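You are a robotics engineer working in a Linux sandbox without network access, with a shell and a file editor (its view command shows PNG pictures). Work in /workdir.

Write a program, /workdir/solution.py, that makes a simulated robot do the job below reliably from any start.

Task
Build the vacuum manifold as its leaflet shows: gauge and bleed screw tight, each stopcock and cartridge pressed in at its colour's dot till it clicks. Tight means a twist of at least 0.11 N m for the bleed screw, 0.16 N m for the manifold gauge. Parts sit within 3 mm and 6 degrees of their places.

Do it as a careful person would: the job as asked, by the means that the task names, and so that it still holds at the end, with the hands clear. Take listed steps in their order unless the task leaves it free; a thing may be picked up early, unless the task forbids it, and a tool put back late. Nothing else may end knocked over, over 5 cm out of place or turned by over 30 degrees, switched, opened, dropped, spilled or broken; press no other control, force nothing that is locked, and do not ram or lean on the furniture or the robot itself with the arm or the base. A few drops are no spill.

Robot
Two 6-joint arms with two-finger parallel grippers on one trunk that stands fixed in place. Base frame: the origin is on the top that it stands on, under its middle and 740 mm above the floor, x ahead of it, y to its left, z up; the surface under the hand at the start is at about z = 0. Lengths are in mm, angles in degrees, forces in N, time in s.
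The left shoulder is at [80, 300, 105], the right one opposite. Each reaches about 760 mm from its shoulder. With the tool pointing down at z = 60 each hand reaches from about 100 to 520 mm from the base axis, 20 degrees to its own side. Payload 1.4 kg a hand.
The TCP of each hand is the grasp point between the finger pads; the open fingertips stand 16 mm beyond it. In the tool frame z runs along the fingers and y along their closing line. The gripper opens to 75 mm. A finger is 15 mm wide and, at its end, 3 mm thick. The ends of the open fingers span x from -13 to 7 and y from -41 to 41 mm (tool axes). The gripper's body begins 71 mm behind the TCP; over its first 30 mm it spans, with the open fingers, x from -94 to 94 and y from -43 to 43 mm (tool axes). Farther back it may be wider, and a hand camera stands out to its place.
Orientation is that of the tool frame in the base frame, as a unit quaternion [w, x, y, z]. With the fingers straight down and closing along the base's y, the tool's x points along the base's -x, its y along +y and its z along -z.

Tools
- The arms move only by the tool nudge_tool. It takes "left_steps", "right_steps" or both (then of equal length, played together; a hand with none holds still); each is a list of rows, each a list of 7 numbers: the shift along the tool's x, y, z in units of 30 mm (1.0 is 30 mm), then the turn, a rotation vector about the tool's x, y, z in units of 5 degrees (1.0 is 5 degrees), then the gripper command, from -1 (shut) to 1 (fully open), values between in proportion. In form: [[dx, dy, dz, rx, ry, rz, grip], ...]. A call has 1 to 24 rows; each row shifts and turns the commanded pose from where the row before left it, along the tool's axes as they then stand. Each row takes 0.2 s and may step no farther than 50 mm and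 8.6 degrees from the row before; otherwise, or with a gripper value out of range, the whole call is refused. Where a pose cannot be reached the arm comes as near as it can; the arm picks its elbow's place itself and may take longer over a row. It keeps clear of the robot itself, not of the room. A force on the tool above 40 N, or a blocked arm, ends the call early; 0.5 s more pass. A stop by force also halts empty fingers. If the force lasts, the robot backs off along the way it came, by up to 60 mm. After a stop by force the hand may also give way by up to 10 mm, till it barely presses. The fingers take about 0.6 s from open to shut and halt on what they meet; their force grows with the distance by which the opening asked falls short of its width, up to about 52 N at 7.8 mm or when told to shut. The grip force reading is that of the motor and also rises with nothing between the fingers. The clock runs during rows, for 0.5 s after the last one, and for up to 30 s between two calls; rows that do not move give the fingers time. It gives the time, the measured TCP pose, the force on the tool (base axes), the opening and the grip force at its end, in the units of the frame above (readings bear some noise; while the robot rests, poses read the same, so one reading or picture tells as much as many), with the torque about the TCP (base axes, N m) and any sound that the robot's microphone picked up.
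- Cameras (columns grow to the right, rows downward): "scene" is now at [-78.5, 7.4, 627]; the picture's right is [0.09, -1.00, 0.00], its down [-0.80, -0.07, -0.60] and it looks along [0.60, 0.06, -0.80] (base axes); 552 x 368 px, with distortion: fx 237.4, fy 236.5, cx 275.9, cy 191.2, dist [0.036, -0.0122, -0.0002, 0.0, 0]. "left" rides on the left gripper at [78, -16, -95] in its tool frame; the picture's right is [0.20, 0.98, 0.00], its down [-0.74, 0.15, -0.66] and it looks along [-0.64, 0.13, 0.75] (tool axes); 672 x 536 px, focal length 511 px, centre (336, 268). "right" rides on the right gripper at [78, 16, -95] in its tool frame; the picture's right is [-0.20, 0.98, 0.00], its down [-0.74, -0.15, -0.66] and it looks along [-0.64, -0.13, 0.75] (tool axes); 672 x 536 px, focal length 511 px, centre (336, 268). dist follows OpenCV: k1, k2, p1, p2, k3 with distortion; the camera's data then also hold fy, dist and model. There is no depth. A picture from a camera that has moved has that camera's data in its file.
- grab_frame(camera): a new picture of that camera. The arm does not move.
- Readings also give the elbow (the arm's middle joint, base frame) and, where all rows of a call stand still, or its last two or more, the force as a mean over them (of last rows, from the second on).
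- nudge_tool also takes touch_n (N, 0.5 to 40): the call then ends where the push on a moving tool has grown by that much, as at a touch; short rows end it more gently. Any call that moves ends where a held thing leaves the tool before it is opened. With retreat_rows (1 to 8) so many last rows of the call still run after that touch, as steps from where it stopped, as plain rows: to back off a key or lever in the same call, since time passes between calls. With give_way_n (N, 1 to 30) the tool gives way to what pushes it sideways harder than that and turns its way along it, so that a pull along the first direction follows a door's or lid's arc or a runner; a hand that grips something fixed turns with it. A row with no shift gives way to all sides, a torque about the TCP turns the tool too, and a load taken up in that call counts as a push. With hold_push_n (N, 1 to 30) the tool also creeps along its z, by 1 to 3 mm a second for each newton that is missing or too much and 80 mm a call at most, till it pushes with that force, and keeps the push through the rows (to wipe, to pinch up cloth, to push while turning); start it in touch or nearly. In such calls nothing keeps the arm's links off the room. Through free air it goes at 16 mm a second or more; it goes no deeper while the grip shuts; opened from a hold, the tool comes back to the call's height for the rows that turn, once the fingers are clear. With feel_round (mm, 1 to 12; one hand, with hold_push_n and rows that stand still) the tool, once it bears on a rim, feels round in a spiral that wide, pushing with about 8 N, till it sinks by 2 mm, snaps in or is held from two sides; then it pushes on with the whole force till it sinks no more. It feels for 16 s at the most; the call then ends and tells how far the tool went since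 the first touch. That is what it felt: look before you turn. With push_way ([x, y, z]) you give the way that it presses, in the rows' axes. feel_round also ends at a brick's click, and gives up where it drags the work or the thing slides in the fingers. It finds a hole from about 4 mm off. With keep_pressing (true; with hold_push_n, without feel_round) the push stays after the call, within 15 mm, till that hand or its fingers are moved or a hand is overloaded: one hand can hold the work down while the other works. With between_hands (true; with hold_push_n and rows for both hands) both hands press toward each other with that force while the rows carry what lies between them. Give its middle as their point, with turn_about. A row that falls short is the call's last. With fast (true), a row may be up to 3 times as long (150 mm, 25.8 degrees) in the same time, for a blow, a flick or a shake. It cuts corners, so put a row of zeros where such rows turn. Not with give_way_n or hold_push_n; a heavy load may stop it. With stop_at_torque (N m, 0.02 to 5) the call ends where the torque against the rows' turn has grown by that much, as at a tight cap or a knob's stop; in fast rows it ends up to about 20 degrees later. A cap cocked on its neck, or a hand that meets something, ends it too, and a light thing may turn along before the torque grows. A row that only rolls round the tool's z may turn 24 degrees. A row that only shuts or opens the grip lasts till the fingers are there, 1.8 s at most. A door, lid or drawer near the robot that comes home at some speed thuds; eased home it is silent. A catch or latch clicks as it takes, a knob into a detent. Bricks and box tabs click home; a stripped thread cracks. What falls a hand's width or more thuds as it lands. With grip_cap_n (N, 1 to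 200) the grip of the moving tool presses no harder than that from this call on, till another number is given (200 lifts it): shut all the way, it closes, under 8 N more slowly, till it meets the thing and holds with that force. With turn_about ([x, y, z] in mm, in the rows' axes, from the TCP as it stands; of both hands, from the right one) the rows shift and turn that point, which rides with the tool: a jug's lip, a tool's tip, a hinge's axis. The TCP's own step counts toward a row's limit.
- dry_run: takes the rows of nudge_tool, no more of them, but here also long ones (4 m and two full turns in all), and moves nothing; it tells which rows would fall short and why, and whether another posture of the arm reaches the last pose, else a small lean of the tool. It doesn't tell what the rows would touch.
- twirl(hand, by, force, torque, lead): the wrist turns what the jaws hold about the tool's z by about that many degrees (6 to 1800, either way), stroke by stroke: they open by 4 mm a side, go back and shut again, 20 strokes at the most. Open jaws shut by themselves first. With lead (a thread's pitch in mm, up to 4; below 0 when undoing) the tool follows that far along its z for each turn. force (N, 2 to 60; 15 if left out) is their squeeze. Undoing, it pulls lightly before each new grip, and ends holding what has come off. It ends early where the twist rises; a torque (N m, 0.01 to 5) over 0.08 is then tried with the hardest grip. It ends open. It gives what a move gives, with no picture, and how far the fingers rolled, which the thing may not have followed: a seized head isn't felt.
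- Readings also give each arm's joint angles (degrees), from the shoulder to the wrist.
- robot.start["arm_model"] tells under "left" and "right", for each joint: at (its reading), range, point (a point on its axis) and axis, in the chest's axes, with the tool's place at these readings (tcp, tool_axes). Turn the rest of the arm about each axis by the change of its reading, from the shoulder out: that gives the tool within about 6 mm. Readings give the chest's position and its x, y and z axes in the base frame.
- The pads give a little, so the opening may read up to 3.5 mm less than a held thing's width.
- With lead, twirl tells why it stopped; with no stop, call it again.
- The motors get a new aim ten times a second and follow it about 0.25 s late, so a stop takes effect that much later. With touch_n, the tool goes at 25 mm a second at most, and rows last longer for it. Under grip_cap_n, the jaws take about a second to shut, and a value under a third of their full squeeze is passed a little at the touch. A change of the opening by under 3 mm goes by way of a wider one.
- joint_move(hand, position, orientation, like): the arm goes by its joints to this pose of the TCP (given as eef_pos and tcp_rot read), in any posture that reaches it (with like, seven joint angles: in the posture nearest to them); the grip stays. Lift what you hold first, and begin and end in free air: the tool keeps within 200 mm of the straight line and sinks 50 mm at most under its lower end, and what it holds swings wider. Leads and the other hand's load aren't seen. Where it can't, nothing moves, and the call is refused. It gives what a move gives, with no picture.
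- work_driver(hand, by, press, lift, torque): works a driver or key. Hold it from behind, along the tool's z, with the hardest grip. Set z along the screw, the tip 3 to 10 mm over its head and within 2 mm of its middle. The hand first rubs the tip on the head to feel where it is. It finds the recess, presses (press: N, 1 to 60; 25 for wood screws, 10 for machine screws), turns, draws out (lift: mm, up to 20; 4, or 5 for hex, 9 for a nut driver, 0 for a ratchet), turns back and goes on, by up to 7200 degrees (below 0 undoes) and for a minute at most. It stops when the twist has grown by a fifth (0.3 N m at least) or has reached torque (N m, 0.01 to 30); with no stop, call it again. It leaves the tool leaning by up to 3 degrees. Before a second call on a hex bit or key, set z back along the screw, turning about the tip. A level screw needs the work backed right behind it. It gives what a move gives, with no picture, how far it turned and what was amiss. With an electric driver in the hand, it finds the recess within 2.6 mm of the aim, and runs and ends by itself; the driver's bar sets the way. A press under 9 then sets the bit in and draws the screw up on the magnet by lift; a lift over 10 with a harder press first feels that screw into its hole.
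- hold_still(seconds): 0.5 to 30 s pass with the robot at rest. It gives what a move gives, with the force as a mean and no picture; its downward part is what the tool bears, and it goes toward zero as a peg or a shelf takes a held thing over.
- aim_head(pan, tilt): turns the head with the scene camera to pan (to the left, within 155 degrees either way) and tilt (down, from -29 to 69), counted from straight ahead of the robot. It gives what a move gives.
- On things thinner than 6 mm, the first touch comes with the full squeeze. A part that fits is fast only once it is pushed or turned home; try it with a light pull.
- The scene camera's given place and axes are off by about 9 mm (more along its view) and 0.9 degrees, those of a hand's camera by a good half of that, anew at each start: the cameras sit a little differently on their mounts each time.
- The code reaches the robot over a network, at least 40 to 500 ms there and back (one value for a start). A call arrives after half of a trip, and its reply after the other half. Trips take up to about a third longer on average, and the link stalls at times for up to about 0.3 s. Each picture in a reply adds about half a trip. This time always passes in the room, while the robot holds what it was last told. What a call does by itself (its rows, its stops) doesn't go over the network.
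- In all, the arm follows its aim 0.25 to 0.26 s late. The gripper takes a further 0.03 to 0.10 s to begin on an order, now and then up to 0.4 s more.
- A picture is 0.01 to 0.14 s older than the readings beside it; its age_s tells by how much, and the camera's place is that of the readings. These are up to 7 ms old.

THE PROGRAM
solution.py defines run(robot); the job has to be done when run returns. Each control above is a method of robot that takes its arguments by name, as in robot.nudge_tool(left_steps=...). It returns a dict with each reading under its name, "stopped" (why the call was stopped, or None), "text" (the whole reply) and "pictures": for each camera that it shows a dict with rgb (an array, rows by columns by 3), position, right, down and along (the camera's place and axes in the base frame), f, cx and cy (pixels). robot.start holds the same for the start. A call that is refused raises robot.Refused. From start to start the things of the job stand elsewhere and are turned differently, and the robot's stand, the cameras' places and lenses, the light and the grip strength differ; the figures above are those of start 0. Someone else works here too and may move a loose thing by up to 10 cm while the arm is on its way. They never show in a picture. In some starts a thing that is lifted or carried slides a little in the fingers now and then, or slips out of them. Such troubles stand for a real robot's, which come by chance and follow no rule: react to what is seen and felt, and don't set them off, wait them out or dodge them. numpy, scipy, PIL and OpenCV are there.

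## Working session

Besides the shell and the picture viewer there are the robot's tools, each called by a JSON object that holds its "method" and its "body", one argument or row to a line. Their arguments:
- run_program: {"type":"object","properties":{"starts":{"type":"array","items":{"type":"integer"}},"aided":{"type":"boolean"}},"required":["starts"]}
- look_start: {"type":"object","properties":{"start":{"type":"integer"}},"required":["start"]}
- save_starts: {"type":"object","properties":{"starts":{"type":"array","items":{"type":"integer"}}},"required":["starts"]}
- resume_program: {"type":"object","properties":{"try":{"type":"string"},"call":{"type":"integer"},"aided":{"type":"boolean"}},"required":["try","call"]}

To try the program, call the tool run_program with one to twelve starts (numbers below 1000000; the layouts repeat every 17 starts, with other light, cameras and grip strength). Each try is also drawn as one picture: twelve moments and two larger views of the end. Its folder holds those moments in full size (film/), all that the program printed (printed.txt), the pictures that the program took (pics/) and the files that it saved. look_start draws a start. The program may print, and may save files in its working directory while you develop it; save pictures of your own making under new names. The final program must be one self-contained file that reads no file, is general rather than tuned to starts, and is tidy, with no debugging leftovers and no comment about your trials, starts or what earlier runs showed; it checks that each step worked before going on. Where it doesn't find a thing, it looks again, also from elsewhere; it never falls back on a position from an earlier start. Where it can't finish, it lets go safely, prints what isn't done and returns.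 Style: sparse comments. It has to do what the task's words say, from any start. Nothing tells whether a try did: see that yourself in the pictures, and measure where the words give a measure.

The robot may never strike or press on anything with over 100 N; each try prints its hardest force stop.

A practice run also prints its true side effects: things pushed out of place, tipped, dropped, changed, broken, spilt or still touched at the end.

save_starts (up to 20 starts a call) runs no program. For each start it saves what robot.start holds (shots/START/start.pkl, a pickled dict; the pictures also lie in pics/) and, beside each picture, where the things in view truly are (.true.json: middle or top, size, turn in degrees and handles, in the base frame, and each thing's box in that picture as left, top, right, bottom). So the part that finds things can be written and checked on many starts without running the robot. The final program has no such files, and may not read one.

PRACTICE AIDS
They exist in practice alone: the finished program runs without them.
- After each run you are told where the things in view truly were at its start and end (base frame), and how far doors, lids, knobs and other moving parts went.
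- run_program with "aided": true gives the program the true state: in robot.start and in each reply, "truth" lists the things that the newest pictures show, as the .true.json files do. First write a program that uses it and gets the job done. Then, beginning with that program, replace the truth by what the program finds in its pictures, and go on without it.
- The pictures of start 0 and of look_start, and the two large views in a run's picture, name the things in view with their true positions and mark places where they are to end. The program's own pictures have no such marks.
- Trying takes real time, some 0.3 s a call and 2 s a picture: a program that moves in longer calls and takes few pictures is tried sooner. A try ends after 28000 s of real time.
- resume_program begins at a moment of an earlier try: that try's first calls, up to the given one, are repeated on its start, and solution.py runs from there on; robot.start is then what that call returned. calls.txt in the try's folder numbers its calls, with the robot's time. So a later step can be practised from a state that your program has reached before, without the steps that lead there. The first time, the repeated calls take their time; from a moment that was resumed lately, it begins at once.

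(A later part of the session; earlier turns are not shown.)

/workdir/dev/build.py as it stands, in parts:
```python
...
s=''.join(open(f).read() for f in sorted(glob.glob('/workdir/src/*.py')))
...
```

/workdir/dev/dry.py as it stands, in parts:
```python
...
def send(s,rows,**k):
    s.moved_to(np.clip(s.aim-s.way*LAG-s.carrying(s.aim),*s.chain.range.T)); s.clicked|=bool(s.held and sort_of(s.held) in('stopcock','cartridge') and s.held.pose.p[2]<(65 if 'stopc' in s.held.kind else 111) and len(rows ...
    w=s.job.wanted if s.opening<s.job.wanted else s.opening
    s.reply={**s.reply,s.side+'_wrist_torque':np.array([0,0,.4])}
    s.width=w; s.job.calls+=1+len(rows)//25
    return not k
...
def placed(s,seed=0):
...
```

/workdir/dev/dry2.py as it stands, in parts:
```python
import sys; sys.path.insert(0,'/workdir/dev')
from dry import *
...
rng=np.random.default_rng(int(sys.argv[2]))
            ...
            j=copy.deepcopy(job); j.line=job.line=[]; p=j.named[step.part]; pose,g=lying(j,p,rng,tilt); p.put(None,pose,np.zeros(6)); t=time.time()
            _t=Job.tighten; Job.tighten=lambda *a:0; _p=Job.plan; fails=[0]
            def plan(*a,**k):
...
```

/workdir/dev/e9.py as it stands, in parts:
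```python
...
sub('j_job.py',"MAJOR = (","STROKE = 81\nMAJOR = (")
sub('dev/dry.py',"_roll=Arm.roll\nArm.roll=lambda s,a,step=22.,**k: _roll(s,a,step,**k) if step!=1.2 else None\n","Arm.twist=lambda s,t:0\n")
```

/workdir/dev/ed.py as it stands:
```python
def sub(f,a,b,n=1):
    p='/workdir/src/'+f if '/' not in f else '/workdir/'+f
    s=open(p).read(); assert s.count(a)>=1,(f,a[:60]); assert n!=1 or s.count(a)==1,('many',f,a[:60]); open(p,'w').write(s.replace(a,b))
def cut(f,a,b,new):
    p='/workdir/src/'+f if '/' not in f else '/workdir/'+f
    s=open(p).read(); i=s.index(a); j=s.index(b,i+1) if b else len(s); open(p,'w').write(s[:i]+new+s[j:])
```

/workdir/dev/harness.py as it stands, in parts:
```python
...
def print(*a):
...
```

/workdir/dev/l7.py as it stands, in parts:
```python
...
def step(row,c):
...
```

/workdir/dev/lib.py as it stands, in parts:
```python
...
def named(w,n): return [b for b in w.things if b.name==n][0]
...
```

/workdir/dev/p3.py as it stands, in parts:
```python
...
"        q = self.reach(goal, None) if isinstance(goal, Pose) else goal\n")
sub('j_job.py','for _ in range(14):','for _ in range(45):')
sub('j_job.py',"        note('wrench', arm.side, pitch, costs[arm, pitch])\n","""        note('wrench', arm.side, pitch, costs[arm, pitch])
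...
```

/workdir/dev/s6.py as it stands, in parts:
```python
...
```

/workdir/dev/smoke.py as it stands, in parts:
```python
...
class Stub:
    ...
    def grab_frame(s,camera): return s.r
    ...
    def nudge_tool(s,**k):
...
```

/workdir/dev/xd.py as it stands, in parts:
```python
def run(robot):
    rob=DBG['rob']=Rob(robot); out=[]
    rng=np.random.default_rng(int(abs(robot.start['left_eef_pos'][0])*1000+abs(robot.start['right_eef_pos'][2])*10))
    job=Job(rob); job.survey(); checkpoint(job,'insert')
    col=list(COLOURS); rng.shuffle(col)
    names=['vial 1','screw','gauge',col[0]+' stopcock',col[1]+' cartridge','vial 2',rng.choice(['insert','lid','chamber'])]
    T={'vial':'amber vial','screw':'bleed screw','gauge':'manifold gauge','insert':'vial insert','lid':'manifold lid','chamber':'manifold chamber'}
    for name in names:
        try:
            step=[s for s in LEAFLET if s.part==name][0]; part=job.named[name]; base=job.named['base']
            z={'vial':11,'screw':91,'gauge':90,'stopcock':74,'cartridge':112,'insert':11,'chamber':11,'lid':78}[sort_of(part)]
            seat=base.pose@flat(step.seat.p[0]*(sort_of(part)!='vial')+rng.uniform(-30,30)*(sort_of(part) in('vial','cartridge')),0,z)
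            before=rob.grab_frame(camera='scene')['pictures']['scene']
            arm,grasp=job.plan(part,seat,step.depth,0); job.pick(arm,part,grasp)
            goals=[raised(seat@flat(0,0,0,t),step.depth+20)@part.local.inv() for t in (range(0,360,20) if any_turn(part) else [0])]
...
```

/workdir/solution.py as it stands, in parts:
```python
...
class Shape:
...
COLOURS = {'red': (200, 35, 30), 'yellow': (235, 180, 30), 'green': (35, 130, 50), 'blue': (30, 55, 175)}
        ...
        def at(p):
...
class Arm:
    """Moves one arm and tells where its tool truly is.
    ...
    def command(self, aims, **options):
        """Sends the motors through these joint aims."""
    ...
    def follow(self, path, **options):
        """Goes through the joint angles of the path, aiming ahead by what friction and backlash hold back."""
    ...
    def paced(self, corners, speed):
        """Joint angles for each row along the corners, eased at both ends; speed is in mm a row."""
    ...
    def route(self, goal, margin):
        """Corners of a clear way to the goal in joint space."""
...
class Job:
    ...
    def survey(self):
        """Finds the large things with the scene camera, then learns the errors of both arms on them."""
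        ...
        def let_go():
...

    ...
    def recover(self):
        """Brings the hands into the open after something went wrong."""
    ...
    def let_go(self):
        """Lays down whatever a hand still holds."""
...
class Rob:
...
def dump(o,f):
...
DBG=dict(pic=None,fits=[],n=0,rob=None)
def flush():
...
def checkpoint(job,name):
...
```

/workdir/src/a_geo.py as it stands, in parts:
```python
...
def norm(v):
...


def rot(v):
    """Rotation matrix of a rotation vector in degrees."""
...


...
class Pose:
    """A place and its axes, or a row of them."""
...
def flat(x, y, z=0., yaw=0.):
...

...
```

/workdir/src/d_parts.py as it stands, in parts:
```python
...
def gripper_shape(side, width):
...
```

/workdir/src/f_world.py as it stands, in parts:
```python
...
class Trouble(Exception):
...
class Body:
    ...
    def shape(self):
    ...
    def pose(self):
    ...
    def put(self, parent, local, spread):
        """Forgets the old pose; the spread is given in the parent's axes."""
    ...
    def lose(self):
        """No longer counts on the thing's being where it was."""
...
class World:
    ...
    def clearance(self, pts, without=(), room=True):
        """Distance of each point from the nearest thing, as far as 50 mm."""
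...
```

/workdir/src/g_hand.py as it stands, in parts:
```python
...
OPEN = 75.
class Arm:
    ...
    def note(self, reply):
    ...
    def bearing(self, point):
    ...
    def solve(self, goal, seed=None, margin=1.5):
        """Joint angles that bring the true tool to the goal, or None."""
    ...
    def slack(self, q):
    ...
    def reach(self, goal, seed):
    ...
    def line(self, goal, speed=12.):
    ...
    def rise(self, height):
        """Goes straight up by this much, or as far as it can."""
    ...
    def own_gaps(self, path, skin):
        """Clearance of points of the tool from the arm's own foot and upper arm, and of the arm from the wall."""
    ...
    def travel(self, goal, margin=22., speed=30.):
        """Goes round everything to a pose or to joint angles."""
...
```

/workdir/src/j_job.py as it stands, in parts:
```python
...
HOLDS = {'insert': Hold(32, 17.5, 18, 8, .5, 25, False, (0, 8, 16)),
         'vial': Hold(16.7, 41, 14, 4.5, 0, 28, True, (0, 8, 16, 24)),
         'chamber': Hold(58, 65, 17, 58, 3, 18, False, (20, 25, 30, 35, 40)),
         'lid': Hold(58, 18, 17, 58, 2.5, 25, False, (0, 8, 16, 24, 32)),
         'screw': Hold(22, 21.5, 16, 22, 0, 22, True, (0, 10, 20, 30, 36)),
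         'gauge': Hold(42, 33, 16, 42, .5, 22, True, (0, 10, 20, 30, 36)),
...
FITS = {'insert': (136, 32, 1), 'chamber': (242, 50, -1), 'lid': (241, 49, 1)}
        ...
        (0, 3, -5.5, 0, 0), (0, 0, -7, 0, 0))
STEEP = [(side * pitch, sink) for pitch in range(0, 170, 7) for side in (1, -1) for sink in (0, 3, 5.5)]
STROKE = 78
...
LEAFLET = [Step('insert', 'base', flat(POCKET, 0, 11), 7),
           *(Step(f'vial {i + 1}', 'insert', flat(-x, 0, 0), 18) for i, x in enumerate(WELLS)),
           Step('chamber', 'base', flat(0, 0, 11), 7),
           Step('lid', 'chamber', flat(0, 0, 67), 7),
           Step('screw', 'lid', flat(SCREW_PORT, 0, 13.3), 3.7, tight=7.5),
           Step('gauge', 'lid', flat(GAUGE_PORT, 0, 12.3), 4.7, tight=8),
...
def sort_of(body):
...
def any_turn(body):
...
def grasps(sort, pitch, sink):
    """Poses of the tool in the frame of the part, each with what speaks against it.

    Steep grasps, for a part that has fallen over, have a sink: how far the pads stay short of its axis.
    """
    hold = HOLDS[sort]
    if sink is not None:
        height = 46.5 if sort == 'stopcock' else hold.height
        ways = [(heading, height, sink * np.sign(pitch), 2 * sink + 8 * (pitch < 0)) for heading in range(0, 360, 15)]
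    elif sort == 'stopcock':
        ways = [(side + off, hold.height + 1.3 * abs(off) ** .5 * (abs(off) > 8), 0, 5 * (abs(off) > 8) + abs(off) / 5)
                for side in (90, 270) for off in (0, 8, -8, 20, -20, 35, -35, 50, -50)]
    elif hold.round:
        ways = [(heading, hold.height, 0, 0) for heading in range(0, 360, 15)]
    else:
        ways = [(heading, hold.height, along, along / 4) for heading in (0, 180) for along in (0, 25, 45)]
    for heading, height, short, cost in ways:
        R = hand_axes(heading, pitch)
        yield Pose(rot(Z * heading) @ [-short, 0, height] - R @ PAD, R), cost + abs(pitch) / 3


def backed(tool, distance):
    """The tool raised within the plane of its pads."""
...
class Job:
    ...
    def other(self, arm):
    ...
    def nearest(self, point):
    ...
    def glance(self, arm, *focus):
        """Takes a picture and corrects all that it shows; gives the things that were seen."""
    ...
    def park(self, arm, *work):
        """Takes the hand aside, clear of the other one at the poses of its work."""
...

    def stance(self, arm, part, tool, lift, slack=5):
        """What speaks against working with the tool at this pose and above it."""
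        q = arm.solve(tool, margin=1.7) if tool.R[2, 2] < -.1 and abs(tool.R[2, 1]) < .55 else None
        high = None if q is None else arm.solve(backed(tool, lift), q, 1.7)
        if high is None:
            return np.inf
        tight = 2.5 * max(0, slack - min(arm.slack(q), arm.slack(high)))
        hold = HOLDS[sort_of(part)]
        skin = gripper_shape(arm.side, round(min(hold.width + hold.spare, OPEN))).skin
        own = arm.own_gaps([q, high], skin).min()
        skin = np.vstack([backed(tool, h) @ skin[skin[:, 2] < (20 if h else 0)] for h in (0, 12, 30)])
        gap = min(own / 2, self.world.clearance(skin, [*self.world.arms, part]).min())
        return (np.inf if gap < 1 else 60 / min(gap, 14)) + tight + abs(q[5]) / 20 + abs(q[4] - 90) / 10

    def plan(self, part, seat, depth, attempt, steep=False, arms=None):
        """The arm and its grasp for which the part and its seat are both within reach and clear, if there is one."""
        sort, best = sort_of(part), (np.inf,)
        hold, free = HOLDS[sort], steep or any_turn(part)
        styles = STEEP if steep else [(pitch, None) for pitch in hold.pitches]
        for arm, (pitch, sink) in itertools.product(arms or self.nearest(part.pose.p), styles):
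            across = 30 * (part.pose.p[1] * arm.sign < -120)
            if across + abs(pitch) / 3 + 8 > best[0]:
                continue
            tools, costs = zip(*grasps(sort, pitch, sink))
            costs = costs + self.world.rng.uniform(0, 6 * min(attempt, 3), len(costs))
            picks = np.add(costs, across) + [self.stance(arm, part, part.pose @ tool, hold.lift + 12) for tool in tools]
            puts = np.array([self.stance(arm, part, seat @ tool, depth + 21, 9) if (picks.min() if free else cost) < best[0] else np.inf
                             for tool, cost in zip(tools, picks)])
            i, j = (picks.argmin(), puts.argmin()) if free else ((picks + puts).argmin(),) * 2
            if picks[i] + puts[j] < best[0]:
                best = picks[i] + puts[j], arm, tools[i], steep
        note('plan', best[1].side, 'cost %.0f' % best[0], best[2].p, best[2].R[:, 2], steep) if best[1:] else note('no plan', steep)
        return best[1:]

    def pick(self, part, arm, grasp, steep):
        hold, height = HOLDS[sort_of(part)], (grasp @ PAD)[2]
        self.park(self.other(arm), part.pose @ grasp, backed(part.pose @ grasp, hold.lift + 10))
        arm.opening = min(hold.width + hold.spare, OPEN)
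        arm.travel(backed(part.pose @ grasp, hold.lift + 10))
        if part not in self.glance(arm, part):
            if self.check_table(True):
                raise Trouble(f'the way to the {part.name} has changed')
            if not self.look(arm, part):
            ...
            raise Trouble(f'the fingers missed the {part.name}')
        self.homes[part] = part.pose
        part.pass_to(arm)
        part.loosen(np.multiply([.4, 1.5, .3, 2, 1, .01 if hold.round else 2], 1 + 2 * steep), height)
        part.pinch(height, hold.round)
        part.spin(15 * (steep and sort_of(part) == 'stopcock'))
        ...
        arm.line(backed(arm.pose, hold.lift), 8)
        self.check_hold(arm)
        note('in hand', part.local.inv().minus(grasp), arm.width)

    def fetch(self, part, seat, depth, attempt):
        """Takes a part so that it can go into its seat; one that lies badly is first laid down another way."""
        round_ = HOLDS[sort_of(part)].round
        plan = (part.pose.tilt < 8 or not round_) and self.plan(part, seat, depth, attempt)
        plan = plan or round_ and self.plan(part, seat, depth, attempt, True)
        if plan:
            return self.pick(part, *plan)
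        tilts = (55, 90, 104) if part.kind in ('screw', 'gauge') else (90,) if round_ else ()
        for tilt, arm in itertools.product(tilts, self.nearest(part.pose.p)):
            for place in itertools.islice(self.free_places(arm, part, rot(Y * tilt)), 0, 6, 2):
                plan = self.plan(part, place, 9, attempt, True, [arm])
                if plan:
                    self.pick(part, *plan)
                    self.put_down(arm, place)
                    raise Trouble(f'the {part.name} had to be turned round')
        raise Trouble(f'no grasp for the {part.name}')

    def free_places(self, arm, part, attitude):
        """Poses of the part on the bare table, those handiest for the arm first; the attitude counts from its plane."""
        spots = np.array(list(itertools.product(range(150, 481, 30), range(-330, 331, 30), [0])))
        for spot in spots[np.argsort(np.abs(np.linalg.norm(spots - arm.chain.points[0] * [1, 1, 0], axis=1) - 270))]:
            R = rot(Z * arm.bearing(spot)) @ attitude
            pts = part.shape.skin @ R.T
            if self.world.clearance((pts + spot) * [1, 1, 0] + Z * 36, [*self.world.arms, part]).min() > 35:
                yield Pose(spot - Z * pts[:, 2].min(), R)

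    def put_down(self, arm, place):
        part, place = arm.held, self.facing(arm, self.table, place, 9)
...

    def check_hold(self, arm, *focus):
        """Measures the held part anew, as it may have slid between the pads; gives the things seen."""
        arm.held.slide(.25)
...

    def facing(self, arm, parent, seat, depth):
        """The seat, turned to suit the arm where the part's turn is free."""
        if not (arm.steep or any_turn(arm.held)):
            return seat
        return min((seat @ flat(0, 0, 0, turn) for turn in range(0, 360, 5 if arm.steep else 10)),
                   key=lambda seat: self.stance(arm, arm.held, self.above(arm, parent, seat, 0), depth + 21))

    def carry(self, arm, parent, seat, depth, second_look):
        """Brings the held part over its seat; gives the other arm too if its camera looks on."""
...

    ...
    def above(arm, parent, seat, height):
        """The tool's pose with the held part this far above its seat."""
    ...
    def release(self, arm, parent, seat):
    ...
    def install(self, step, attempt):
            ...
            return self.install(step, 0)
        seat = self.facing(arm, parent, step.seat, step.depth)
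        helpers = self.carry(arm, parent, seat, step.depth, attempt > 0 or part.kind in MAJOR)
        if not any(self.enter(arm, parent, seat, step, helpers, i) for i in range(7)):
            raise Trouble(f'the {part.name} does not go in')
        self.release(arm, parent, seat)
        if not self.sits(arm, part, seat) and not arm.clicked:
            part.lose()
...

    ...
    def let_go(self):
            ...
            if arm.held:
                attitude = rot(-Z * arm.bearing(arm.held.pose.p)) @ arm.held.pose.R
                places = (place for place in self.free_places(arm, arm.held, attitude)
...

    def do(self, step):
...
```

```bash
cd /workdir; cat > /tmp/e7.py <<'EOF'
import sys; sys.path.insert(0,'/workdir/dev')
from ed import *
J='j_job.py'
cut(J,'    def stance(','    def plan(','''    def stance(self, arm, part, tool, lift, slack=5):
        """What speaks against working with the tool at this pose and above it."""
        hold = HOLDS[sort_of(part)]
        skin = gripper_shape(arm.side, round(min(hold.width + hold.spare, OPEN))).skin
        if tool.R[2, 2] > -.1 or abs(tool.R[2, 1]) > .55 or (tool @ skin)[:, 2].min() < 1:
            return np.inf
        q = arm.solve(tool, margin=1.7)
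        high = None if q is None else arm.solve(backed(tool, lift), q, 1.7)
        if high is None:
            return np.inf
        tight = 2.5 * max(0, slack - min(arm.slack(q), arm.slack(high)))
        own = arm.own_gaps([q, high], skin).min()
        skin = np.vstack([backed(tool, h) @ skin[skin[:, 2] < (20 if h else 0)] for h in (0, 12, 30)])
        gap = min(own / 2, self.world.clearance(skin, [*self.world.arms, part]).min())
        return (np.inf if gap < 1 else 60 / min(gap, 14)) + tight + abs(q[5]) / 20 + abs(q[4] - 90) / 10

''')
cut(J,"        tilts = (55, 90, 104)","    def check_hold(",'''        for places in zip(*(self.bare_places(arm, part) for arm in self.nearest(part.pose.p))):
            for arm, place in zip(self.nearest(part.pose.p), places):
                plan = self.plan(part, place, 9, attempt, round_, [arm])
                if plan:
                    self.pick(part, *plan)
                    self.put_down(arm)
                    raise Trouble(f'the {part.name} had to be laid down another way')
        raise Trouble(f'no grasp for the {part.name}')

    def bare_places(self, arm, part):
        """Poses for a part on the bare table: lying with its top away from the arm, or else as it is."""
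        tilts = (55, 90, 104) if part.kind in ('screw', 'gauge') else () if part.kind in FITS else (90,)
        spots = np.array(list(itertools.product(range(150, 481, 30), range(-330, 331, 30), [0])))
        spots = spots[np.argsort(np.abs(np.linalg.norm(spots - arm.chain.points[0] * [1, 1, 0], axis=1) - 270))]
        for attitude in [rot(Y * tilt) for tilt in tilts] + [rot(-Z * arm.bearing(part.pose.p)) @ part.pose.R]:
            poses = (flat(*spot[:2], -(part.shape.skin @ attitude[2]).min(), arm.bearing(spot)) @ Pose(R=attitude)
                     for spot in spots)
            yield from itertools.islice((pose for pose in poses if self.world.clearance(
                (pose @ part.shape.skin) * [1, 1, 0] + Z * 36, [*self.world.arms, part]).min() > 35), 0, 9, 3)

    def put_down(self, arm):
        part = arm.held
        place = next(filter(None, (self.facing(arm, self.table, at, 9) for at in self.bare_places(arm, part))), None)
        if not place:
            raise Trouble(f'no place for the {part.name}')
        self.park(self.other(arm), self.above(arm, self.table, place, 0))
        arm.travel(self.above(arm, self.table, place, 30))
        self.glance(arm)
        arm.line(self.above(arm, self.table, place, 1), 5)
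        self.release(arm, self.table, place)
        part.lose()

''')
cut(J,'    def facing(','    def carry(','''    def facing(self, arm, parent, seat, depth):
        """The seat, turned to suit the arm where the held part's turn is free; None if it is out of reach."""
        turns = range(0, 360, 5) if arm.steep else range(0, 360, 10) if any_turn(arm.held) else [0]
        costs = {turned: self.stance(arm, arm.held, self.above(arm, parent, turned, 0), depth + 21)
                 for turned in (seat @ flat(0, 0, 0, turn) for turn in turns)}
        return min(costs, key=costs.get) if min(costs.values()) < np.inf else None

''')
sub(J,'''        seat = self.facing(arm, parent, step.seat, step.depth)
''','''        seat = self.facing(arm, parent, step.seat, step.depth)
        if not seat and arm.steep:
            self.put_down(arm)
            raise Trouble(f'the {part.name} has to be taken another way')
        seat = seat or step.seat
''')
cut(J,'''                attitude = rot(-Z * arm.bearing(arm.held''','    def do(','''                self.put_down(arm)

''')
EOF
python /tmp/e7.py; sed -i 's/_t=Job.tighten;/_t=Job.tighten;/' dev/dry2.py
(OMP_NUM_THREADS=1 timeout 560 python dev/dry2.py "[0,2,4,6,8,10]" 1 > /tmp/o0 2>&1 &  OMP_NUM_THREADS=1 timeout 560 python dev/dry2.py "[1,3,5,7,9,11]" 2 > /tmp/o1 2>&1; wait); cat /tmp/o0 /tmp/o1 | sed 's/had to be laid down another way/LAY/g'| cut -c1-190
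```

```text
0 ok vial 2 90 [312. 111.] az -166 gap 9 8s v2:r!f49
0 FAIL screw 180 [248. 102.] az 48 gap 9 15s <<no grasp for the screw>> <<no grasp for the screw>> <<no grasp for the screw>> <<no grasp for the screw>> <<no grasp for the screw>>
0 ok gauge 52 [233. 129.] az 175 gap 9 21s ga:l!28
0 ok green stopcock 90 [163. -89.] az 100 gap 9 14s gs:r!70 gs:r28
0 ok blue cartridge 87 [ 359. -184.] az -80 gap 4 13s bc:r!f63
2 ok vial 2 90 [277. 244.] az -129 gap 9 9s v2:l!63
2 FAIL screw 180 [216. 214.] az -149 gap 9 25s <<no grasp for the screw>> <<no grasp for the screw>> <<no grasp for the screw>> <<no grasp for the screw>> <<no grasp for the screw>>
2 ok gauge 52 [146.  84.] az 40 gap 9 25s ga:l!56
2 FAIL green stopcock 90 [ 253. -152.] az -55 gap 6 18s <<no grasp for the green stopcock>> <<no grasp for the green stopcock>> <<no grasp for the green stopcock>> <<no grasp for the green s
2 ok blue cartridge 87 [ 354. -263.] az 83 gap 9 11s bc:r!77
4 FAIL vial 1 90 [367.  98.] az -87 gap 8 15s <<no grasp for the vial 1>> <<no grasp for the vial 1>> <<no grasp for the vial 1>> <<no grasp for the vial 1>> <<no grasp for the vial 1>>
4 ok screw 52 [293. 101.] az -179 gap 9 17s sc:l!21
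4 ok gauge 52 [323. 123.] az -0 gap 9 9s ga:l!42
4 ok blue stopcock 90 [ 221. -180.] az -75 gap 9 24s bs:r!f77 <<no clear way for the right arm>> bs:r20
4 FAIL green cartridge 87 [376. -35.] az 104 gap 4 33s <<no grasp for the green cartridge>> <<no grasp for the green cartridge>> <<no grasp for the green cartridge>> <<no grasp for the green
6 ok vial 2 90 [370. 153.] az -63 gap 4 6s v2:r!f56
6 ok screw 52 [288. 225.] az 122 gap 9 9s sc:l!14
6 FAIL gauge 180 [465.  40.] az 33 gap 9 24s <<no grasp for the gauge>> <<no grasp for the gauge>> <<no grasp for the gauge>> <<no grasp for the gauge>> <<no grasp for the gauge>>
6 FAIL blue stopcock 90 [236. -14.] az -77 gap 9 16s <<no grasp for the blue stopcock>> <<no grasp for the blue stopcock>> <<no grasp for the blue stopcock>> <<no grasp for the blue stopcock
6 FAIL blue cartridge 87 [411. -93.] az -12 gap 9 42s bc:r!77 <<the blue cartridge does not go in>> <<the blue cartridge does not go in>> <<the blue cartridge does not go in>> <<the blue car
8 ok vial 2 90 [339. 124.] az 25 gap 7 5s v2:l!63
8 FAIL screw 180 [297. 161.] az -111 gap 8 13s <<no grasp for the screw>> <<no grasp for the screw>> <<no grasp for the screw>> <<no grasp for the screw>> <<no grasp for the screw>>
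8 ok gauge 90 [265. 133.] az 36 gap 5 16s ga:l!63 <<no clear way for the left arm>>
8 ok yellow stopcock 90 [241. -61.] az 158 gap 9 17s ys:r!70 ys:l20
8 ok blue cartridge 87 [ 275. -285.] az -30 gap 2 32s bc:r!63 <<no clear way for the right arm>> <<the blue cartridge does not go in>> <<the blue cartridge does not go in>> <<the blue cartri
10 ok vial 2 90 [363. 255.] az 1 gap 9 12s v2:l!77 <<the vial 2 LAY>> v2:r!f56
10 FAIL screw 180 [328.  70.] az -100 gap 9 14s <<no grasp for the screw>> <<no grasp for the screw>> <<no grasp for the screw>> <<no grasp for the screw>> <<no grasp for the screw>>
10 ok gauge 52 [193. 276.] az 133 gap 2 17s ga:r!70
10 ok green stopcock 90 [ 405. -219.] az -3 gap 9 8s gs:r!84 gs:l10
10 ok blue cartridge 87 [314.  40.] az 81 gap 9 29s bc:l!70 <<no clear way for the left arm>> <<no clear way for the left arm>>
1 ok vial 4 90 [186.  35.] az 68 gap 9 7s v4:l!63
1 ok screw 52 [227. 126.] az -12 gap 9 11s sc:l!70
1 FAIL gauge 180 [203. 137.] az -39 gap 9 19s <<no grasp for the gauge>> <<no grasp for the gauge>> <<no grasp for the gauge>> <<no grasp for the gauge>> <<no grasp for the gauge>>
1 FAIL yellow stopcock 90 [ 200. -206.] az -115 gap 9 19s <<no grasp for the yellow stopcock>> <<no grasp for the yellow stopcock>> <<no grasp for the yellow stopcock>> <<no grasp for the ye
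1 FAIL red cartridge 87 [ 343. -379.] az -59 gap 9 33s <<no grasp for the red cartridge>> <<no grasp for the red cartridge>> <<no grasp for the red cartridge>> <<no grasp for the red cartrid
3 ok vial 4 90 [295. 196.] az -179 gap 9 10s v4:l!f49
3 ok screw 52 [246. 214.] az -139 gap 9 10s sc:l!21
3 FAIL gauge 180 [315. 208.] az 75 gap 3 17s <<no grasp for the gauge>> <<no grasp for the gauge>> <<no grasp for the gauge>> <<no grasp for the gauge>> <<no grasp for the gauge>>
3 FAIL yellow stopcock 90 [234. -41.] az -95 gap 9 10s <<no grasp for the yellow stopcock>> <<no grasp for the yellow stopcock>> <<no grasp for the yellow stopcock>> <<no grasp for the yello
3 FAIL yellow cartridge 87 [ 416. -193.] az -13 gap 9 52s yc:r!84 <<the yellow cartridge does not go in>> <<the yellow cartridge does not go in>> <<the yellow cartridge does not go in>> <<th
5 ok vial 4 90 [430. 187.] az 169 gap 9 7s v4:l!f49
5 ok screw 90 [200. 127.] az -96 gap 9 8s sc:l!56
5 ok gauge 52 [213. 170.] az 54 gap 9 14s ga:l!28
```

```bash
cd /workdir; cat > dev/n7.py <<'EOF'
import sys; sys.path.insert(0,'/workdir/dev')
from dry import *
job=placed(0)
for arm in job.world.arms: job.park(arm)
for step in LEAFLET[:7]: job.named[step.part].put(job.named[step.parent],step.seat,np.zeros(6))
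p=job.named['screw']; p.put(None,Pose([248,102,23.7],rot(X*180)),np.zeros(6))
for arm in job.world.arms:
    print([(q.p.round(),round(q.tilt)) for q in job.bare_places(arm,p)][:6])
    for pitch,sink in STEEP:
        c=[job.stance(arm,p,p.pose@t,34) for t,_ in grasps('screw',pitch,sink)]
        if min(c)<np.inf: print((pitch,sink,round(min(c))),end=' ')
    place=list(job.bare_places(arm,p))[6]; print('\nput',place.tilt)
    for pitch,sink in STEEP:
        c=[job.stance(arm,p,place@t,30,9) for t,_ in grasps('screw',pitch,sink)]
        if min(c)<np.inf and sink==0: print((pitch,sink,round(min(c))),end=' ')
EOF
OMP_NUM_THREADS=1 python dev/n7.py 2>&1 | cut -c1-700
```

```text
[(array([180.,  60.,   2.]), 55), (array([180.,  30.,   2.]), 55), (array([210.,  30.,   2.]), 55), (array([180.,  60.,  11.]), 90), (array([180.,  30.,  11.]), 90), (array([150.,  90.,  11.]), 90)]

put 104.0
[(array([180., -60.,   2.]), 55), (array([150., -60.,   2.]), 55), (array([180., -90.,   2.]), 55), (array([180., -60.,  11.]), 90), (array([150., -60.,  11.]), 90), (array([180., -90.,  11.]), 90)]

put 104.0
```

```bash
cd /workdir; cat > /tmp/e8.py <<'EOF'
import sys; sys.path.insert(0,'/workdir/dev')
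from ed import *
J='j_job.py'
sub(J,"height = 46.5 if sort == 'stopcock' else hold.height\n","height = 46.5 if sort == 'stopcock' else hold.height - (abs(pitch) > 125) * {'screw': 11, 'gauge': 6}.get(sort, 0)\n")
sub(J,"for sink in (0, 3, 5.5)]","for sink in (0, 3, 6)]")
sub(J,"def stance(self, arm, part, tool, lift, slack=5):","def stance(self, arm, part, tool, lift, slack=5, steep=False):")
sub(J,'''        if tool.R[2, 2] > -.1 or abs(tool.R[2, 1]) > .55 or (tool @ skin)[:, 2].min() < 1:
            return np.inf
        q = arm.solve(tool, margin=1.7)
''','''        if tool.R[2, 2] > -.1 or abs(tool.R[2, 1]) > .55 or (tool @ skin)[:, 2].min() < 0:
            return np.inf
        tips = self.world.clearance(tool @ skin[skin[:, 2] > 0], [*self.world.arms, part]).min() if steep else 9
        q = arm.solve(tool, margin=1.7) if tips > 0 else None
''')
sub(J,"tight = 2.5 * max(0, slack - min(arm.slack(q), arm.slack(high)))","tight = 2.5 * max(0, slack - min(arm.slack(q), arm.slack(high))) + 6 * max(0, 2.5 - tips)")
sub(J,"self.stance(arm, part, part.pose @ tool, hold.lift + 12) for","self.stance(arm, part, part.pose @ tool, hold.lift + 12, 5, steep) for")
sub(J,"depth + 21, 9) if","depth + 21, 9, steep) if")
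sub(J,"self.above(arm, parent, turned, 0), depth + 21)","self.above(arm, parent, turned, 0), depth + 21, 5, arm.steep)")
sub(J,'''        self.check_hold(arm)
        note('in hand\'''','''        self.check_hold(arm)
        if steep:
            arm.rise(50)
        note('in hand\'''')
sub('dev/dry.py',"else 111)","else 113.5)")
EOF
python /tmp/e8.py
(OMP_NUM_THREADS=1 timeout 570 python dev/dry2.py "[0,2,4,6,8,10]" 1 > /tmp/o0 2>&1 &  OMP_NUM_THREADS=1 timeout 570 python dev/dry2.py "[1,3,5,7,9,11]" 2 > /tmp/o1 2>&1; wait); cat /tmp/o0 /tmp/o1 | sed 's/had to be laid down another way/LAY/g; s/\(<<no grasp[^>]*>>\).*/\1/' | grep -v " ok [^<]*$" | cut -c1-190; cat /tmp/o0 /tmp/o1 | grep -c " ok [^<]*$"
```

```text
0 ok screw 180 [248. 102.] az 48 gap 9 239s sc:l!140 <<the screw LAY>> sc:r!f63
1 ok gauge 180 [203. 137.] az -39 gap 9 200s ga:r!140 <<the gauge LAY>> ga:r!77
1 ok yellow stopcock 90 [ 200. -206.] az -115 gap 9 24s ys:l!119 <<the yellow stopcock LAY>> ys:l!84 ys:r20
1 FAIL red cartridge 87 [ 343. -379.] az -59 gap 9 35s <<no grasp for the red cartridge>>
9
```

```bash
cd /workdir; cat > /tmp/e9.py <<'EOF'
import sys; sys.path.insert(0,'/workdir/dev')
from ed import *
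J='j_job.py'
cut(J,'    def plan(','    def pick(','''    def plan(self, part, seats, depth, attempt, steep=False):
        """The arm and its grasp for which the part and the first seat that will do are within reach and clear."""
        sort, best = sort_of(part), (np.inf,)
        hold, free = HOLDS[sort], steep or any_turn(part)
        styles = STEEP if steep else [(pitch, None) for pitch in hold.pitches]

        @lru_cache(None)
        def choices(arm, pitch, sink):
            tools, costs = zip(*grasps(sort, pitch, sink))
            costs = costs + self.world.rng.uniform(0, 6 * min(attempt, 3), len(costs))
            return tools, costs + [self.stance(arm, part, part.pose @ tool, hold.lift + 12, 5, steep) for tool in tools]
        for seat in seats:
            for arm, (pitch, sink) in itertools.product(self.nearest(part.pose.p), styles):
                across = 30 * (part.pose.p[1] * arm.sign < -120)
                if across + abs(pitch) / 3 + 8 > best[0]:
                    continue
                tools, picks = choices(arm, pitch, sink)
                puts = np.array([self.stance(arm, part, seat @ tool, depth + 21, 9, steep)
                                 if across + (picks.min() if free else cost) < best[0] else np.inf
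                                 for tool, cost in zip(tools, picks)])
                i, j = (picks.argmin(), puts.argmin()) if free else ((picks + puts).argmin(),) * 2
                if across + picks[i] + puts[j] < best[0]:
                    best = across + picks[i] + puts[j], arm, tools[i], steep
            if best[1:]:
                note('plan', best[1].side, 'cost %.0f' % best[0], best[2].p, best[2].R[:, 2], steep)
                return best[1:]

''')
cut(J,'    def fetch(','    def put_down(','''    def fetch(self, part, seat, depth, attempt):
        """Takes a part so that it can go into its seat; one that lies badly is first laid down another way."""
        round_ = HOLDS[sort_of(part)].round
        plan = (part.pose.tilt < 8 or not round_) and self.plan(part, [seat], depth, attempt)
        plan = plan or round_ and self.plan(part, [seat], depth, attempt, True)
        if plan:
            return self.pick(part, *plan)
        plan = self.plan(part, self.bare_places(part), 9, attempt, round_)
        if not plan:
            raise Trouble(f'no grasp for the {part.name}')
        self.pick(part, *plan)
        self.put_down(plan[0])
        raise Trouble(f'the {part.name} had to be laid down another way')

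    def bare_places(self, part):
        """Poses for a part on the bare table: lying with its top away from an arm, or else as it is."""
        tilts = (55, 90, 104) if part.kind in ('screw', 'gauge') else () if part.kind in FITS else (90,)
        spots = np.array(list(itertools.product(range(150, 481, 30), range(-330, 331, 30), [0])))
        for tilt, arm in itertools.product((*tilts, None), self.nearest(part.pose.p)):
            attitude = rot(Y * tilt) if tilt else rot(-Z * arm.bearing(part.pose.p)) @ part.pose.R
            away = np.linalg.norm(spots - arm.chain.points[0] * [1, 1, 0], axis=1)
            poses = (flat(*spot[:2], -(part.shape.skin @ attitude[2]).min(), arm.bearing(spot)) @ Pose(R=attitude)
                     for spot in spots[np.argsort(np.abs(away - 270))])
            yield from itertools.islice((pose for pose in poses if self.world.clearance(
                (pose @ part.shape.skin) * [1, 1, 0] + Z * 36, [*self.world.arms, part]).min() > 35), 0, 9, 4)

''')
sub(J,"self.bare_places(arm, part)))","self.bare_places(part)))")
EOF
python /tmp/e9.py
(OMP_NUM_THREADS=1 timeout 570 python dev/dry2.py "[2,4,6,8,10]" 3 > /tmp/o0 2>&1 &  OMP_NUM_THREADS=1 timeout 570 python dev/dry2.py "[3,5,7,9,11]" 4 > /tmp/o1 2>&1; wait); cat /tmp/o0 /tmp/o1 | sed 's/had to be laid down another way/LAY/g; s/\(<<no grasp[^>]*>>\).*/\1/' | grep -v " ok [^<]*$" | cut -c1-190; cat /tmp/o0 /tmp/o1 | grep -c " ok [^<]*$"
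```

```text
2 ok red stopcock 90 [ 234. -154.] az -33 gap 7 18s rs:l!105 <<the red stopcock LAY>> rs:l!77 rs:l35
4 ok screw 90 [417. -97.] az 122 gap 9 36s sc:r!98 <<the screw LAY>> sc:r!70
4 FAIL blue stopcock 90 [ 396. -105.] az 0 gap 9 9s <<no grasp for the blue stopcock>>
6 ok vial 1 90 [323. 174.] az 48 gap 1 12s v1:l!f91 <<the vial 1 LAY>> v1:l!63
6 ok gauge 90 [313. 250.] az -80 gap 4 27s ga:l!98 <<the gauge LAY>> ga:r!49
6 FAIL yellow stopcock 90 [237. -66.] az 67 gap 8 4s <<no grasp for the yellow stopcock>>
8 ok vial 4 90 [251. 279.] az 133 gap 9 17s v4:l!f91 <<the vial 4 LAY>> v4:l!f49
8 ok screw 180 [249. 144.] az 53 gap 9 80s sc:l!140 <<the screw LAY>> sc:r!f63
8 ok yellow cartridge 87 [ 377. -160.] az -51 gap 6 50s yc:r!98 <<no clear way for the right arm>> <<no clear way for the right arm>> <<no clear way for the right arm>> <<the yellow cartridg
10 ok yellow stopcock 90 [189. -41.] az 170 gap 9 19s ys:l!91 <<the yellow stopcock LAY>> ys:l!77 ys:r28
10 ok green cartridge 87 [ 147. -160.] az -104 gap 9 48s gc:l!105 <<the green cartridge LAY>> gc:l!84 <<no clear way for the left arm>> gc:l!84
3 FAIL vial 3 90 [330. 159.] az -69 gap 2 5s <<no grasp for the vial 3>>
5 ok screw 180 [251. 194.] az -87 gap 9 98s sc:l!140 <<the screw LAY>> sc:l!84
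5 ok green stopcock 90 [ 345. -201.] az 90 gap 9 21s gs:r!112 <<the green stopcock LAY>> gs:l!f63 gs:l10
7 ok screw 180 [222. -33.] az 179 gap 9 56s sc:r!140 <<the screw LAY>> sc:r!84
7 ok gauge 90 [307. 212.] az -67 gap 6 25s ga:l!105 <<the gauge LAY>> ga:l!49
7 FAIL red stopcock 90 [ 228. -214.] az -86 gap 9 25s rs:r!f63 <<the right arm cannot reach [304.  96. 168.]>> <<the right arm cannot reach [304.  96. 168.]>> <<the right arm cannot reach [3
7 ok yellow cartridge 87 [394. -81.] az 90 gap 9 30s yc:r!105 <<the yellow cartridge LAY>> yc:r!84
9 ok screw 180 [209. 154.] az -15 gap 9 66s sc:l!147 <<the screw LAY>> sc:l!84
9 ok gauge 180 [238.  58.] az -76 gap 9 38s ga:l!140 <<the gauge LAY>> ga:l!77
9 ok yellow stopcock 90 [ 491. -124.] az 32 gap 9 21s ys:r!133 <<the yellow stopcock LAY>> ys:r!84 ys:l28
28
```

```bash
cd /workdir; cat > dev/xe.py <<'EOF'
_travel=Arm.travel; DUE={}
def travel_(s,goal,*a,**k):
    if s.held and s.held.name in DUE:
        u=DUE.pop(s.held.name); q=s.reach(goal,None); path=s.paced(s.route(q,22),30); n=min(len(path),max(1,int(len(path)*u)))
        s.follow(path[:n]); at=s.held.pose.p
        s.note(s.robot.nudge_tool(**{s.side+'_steps':[[0,0,0,0,0,0,min(1,2*(s.width+8)/75-1)]]*3}))
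        print('INDUCED',s.held.name,at.round(),'%d/%d'%(n,len(path)))
        s.command([s.aim]*4)
    return _travel(s,goal,*a,**k)
Arm.travel=travel_
T={'vial':'amber vial','screw':'bleed screw','gauge':'manifold gauge','insert':'vial insert','lid':'manifold lid','chamber':'manifold chamber'}
_find=Job.find
def find_(s,step):
    r=_find(s,step); p=s.named[step.part]; c=p.pose@(Z*p.shape.skin[:,2].max()/2)
    ts=[t for t in s.robot.grab_frame(camera='scene').get('truth') or [] if t['name']==T.get(sort_of(p),p.name)]
    t=min(ts,key=lambda t:norm(t['centre']-c),default=None)
    print('FOUND' if r else 'NOTFOUND',c.round(),'%.0f'%p.pose.tilt,'true',t and (t['centre'],t['tilt'])); return r
Job.find=find_
def run(robot):
    rob=DBG['rob']=Rob(robot)
    rng=np.random.default_rng(int(abs(robot.start['left_eef_pos'][0])*1000+abs(robot.start['right_eef_pos'][2])*10))
    c=rng.choice(list(COLOURS)); names=PLAN(c)
    for n,p in names:
        if rng.random()<p: DUE[n]=rng.uniform(.05,1.15)
    if not TIGHTEN: Job.tighten=lambda *a:0
    job=Job(rob); job.survey()
    for step in LEAFLET:
        if step.part not in dict(names): continue
        checkpoint(job,step.part)
        try: job.do(step)
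        except Exception as e:
            note(traceback.format_exc()[-900:]); print('FAILED',repr(e))
            with contextlib.suppress(Exception): job.let_go()
            job.recover()
            if step.part in FITS or 'stopcock' in step.part: break
    job.recover(); flush(); pickle.dump((rob.log,AIMS,FITLOG),open('log.pkl','wb'))
TIGHTEN=0
PLAN=lambda c:[('insert',1),('vial 1',1),('chamber',.5),('lid',.5),('screw',1),('gauge',1),(c+' stopcock',1),(c+' cartridge',1)]
EOF
python dev/build.py X=xe.py && OMP_NUM_THREADS=1 timeout 300 python dev/smoke.py 22 2>&1 | tail -5; python -m pyflakes solution.py 2>/dev/null | head
```

```text
[47] the insert is not where it was; trying again
smoke ok
```

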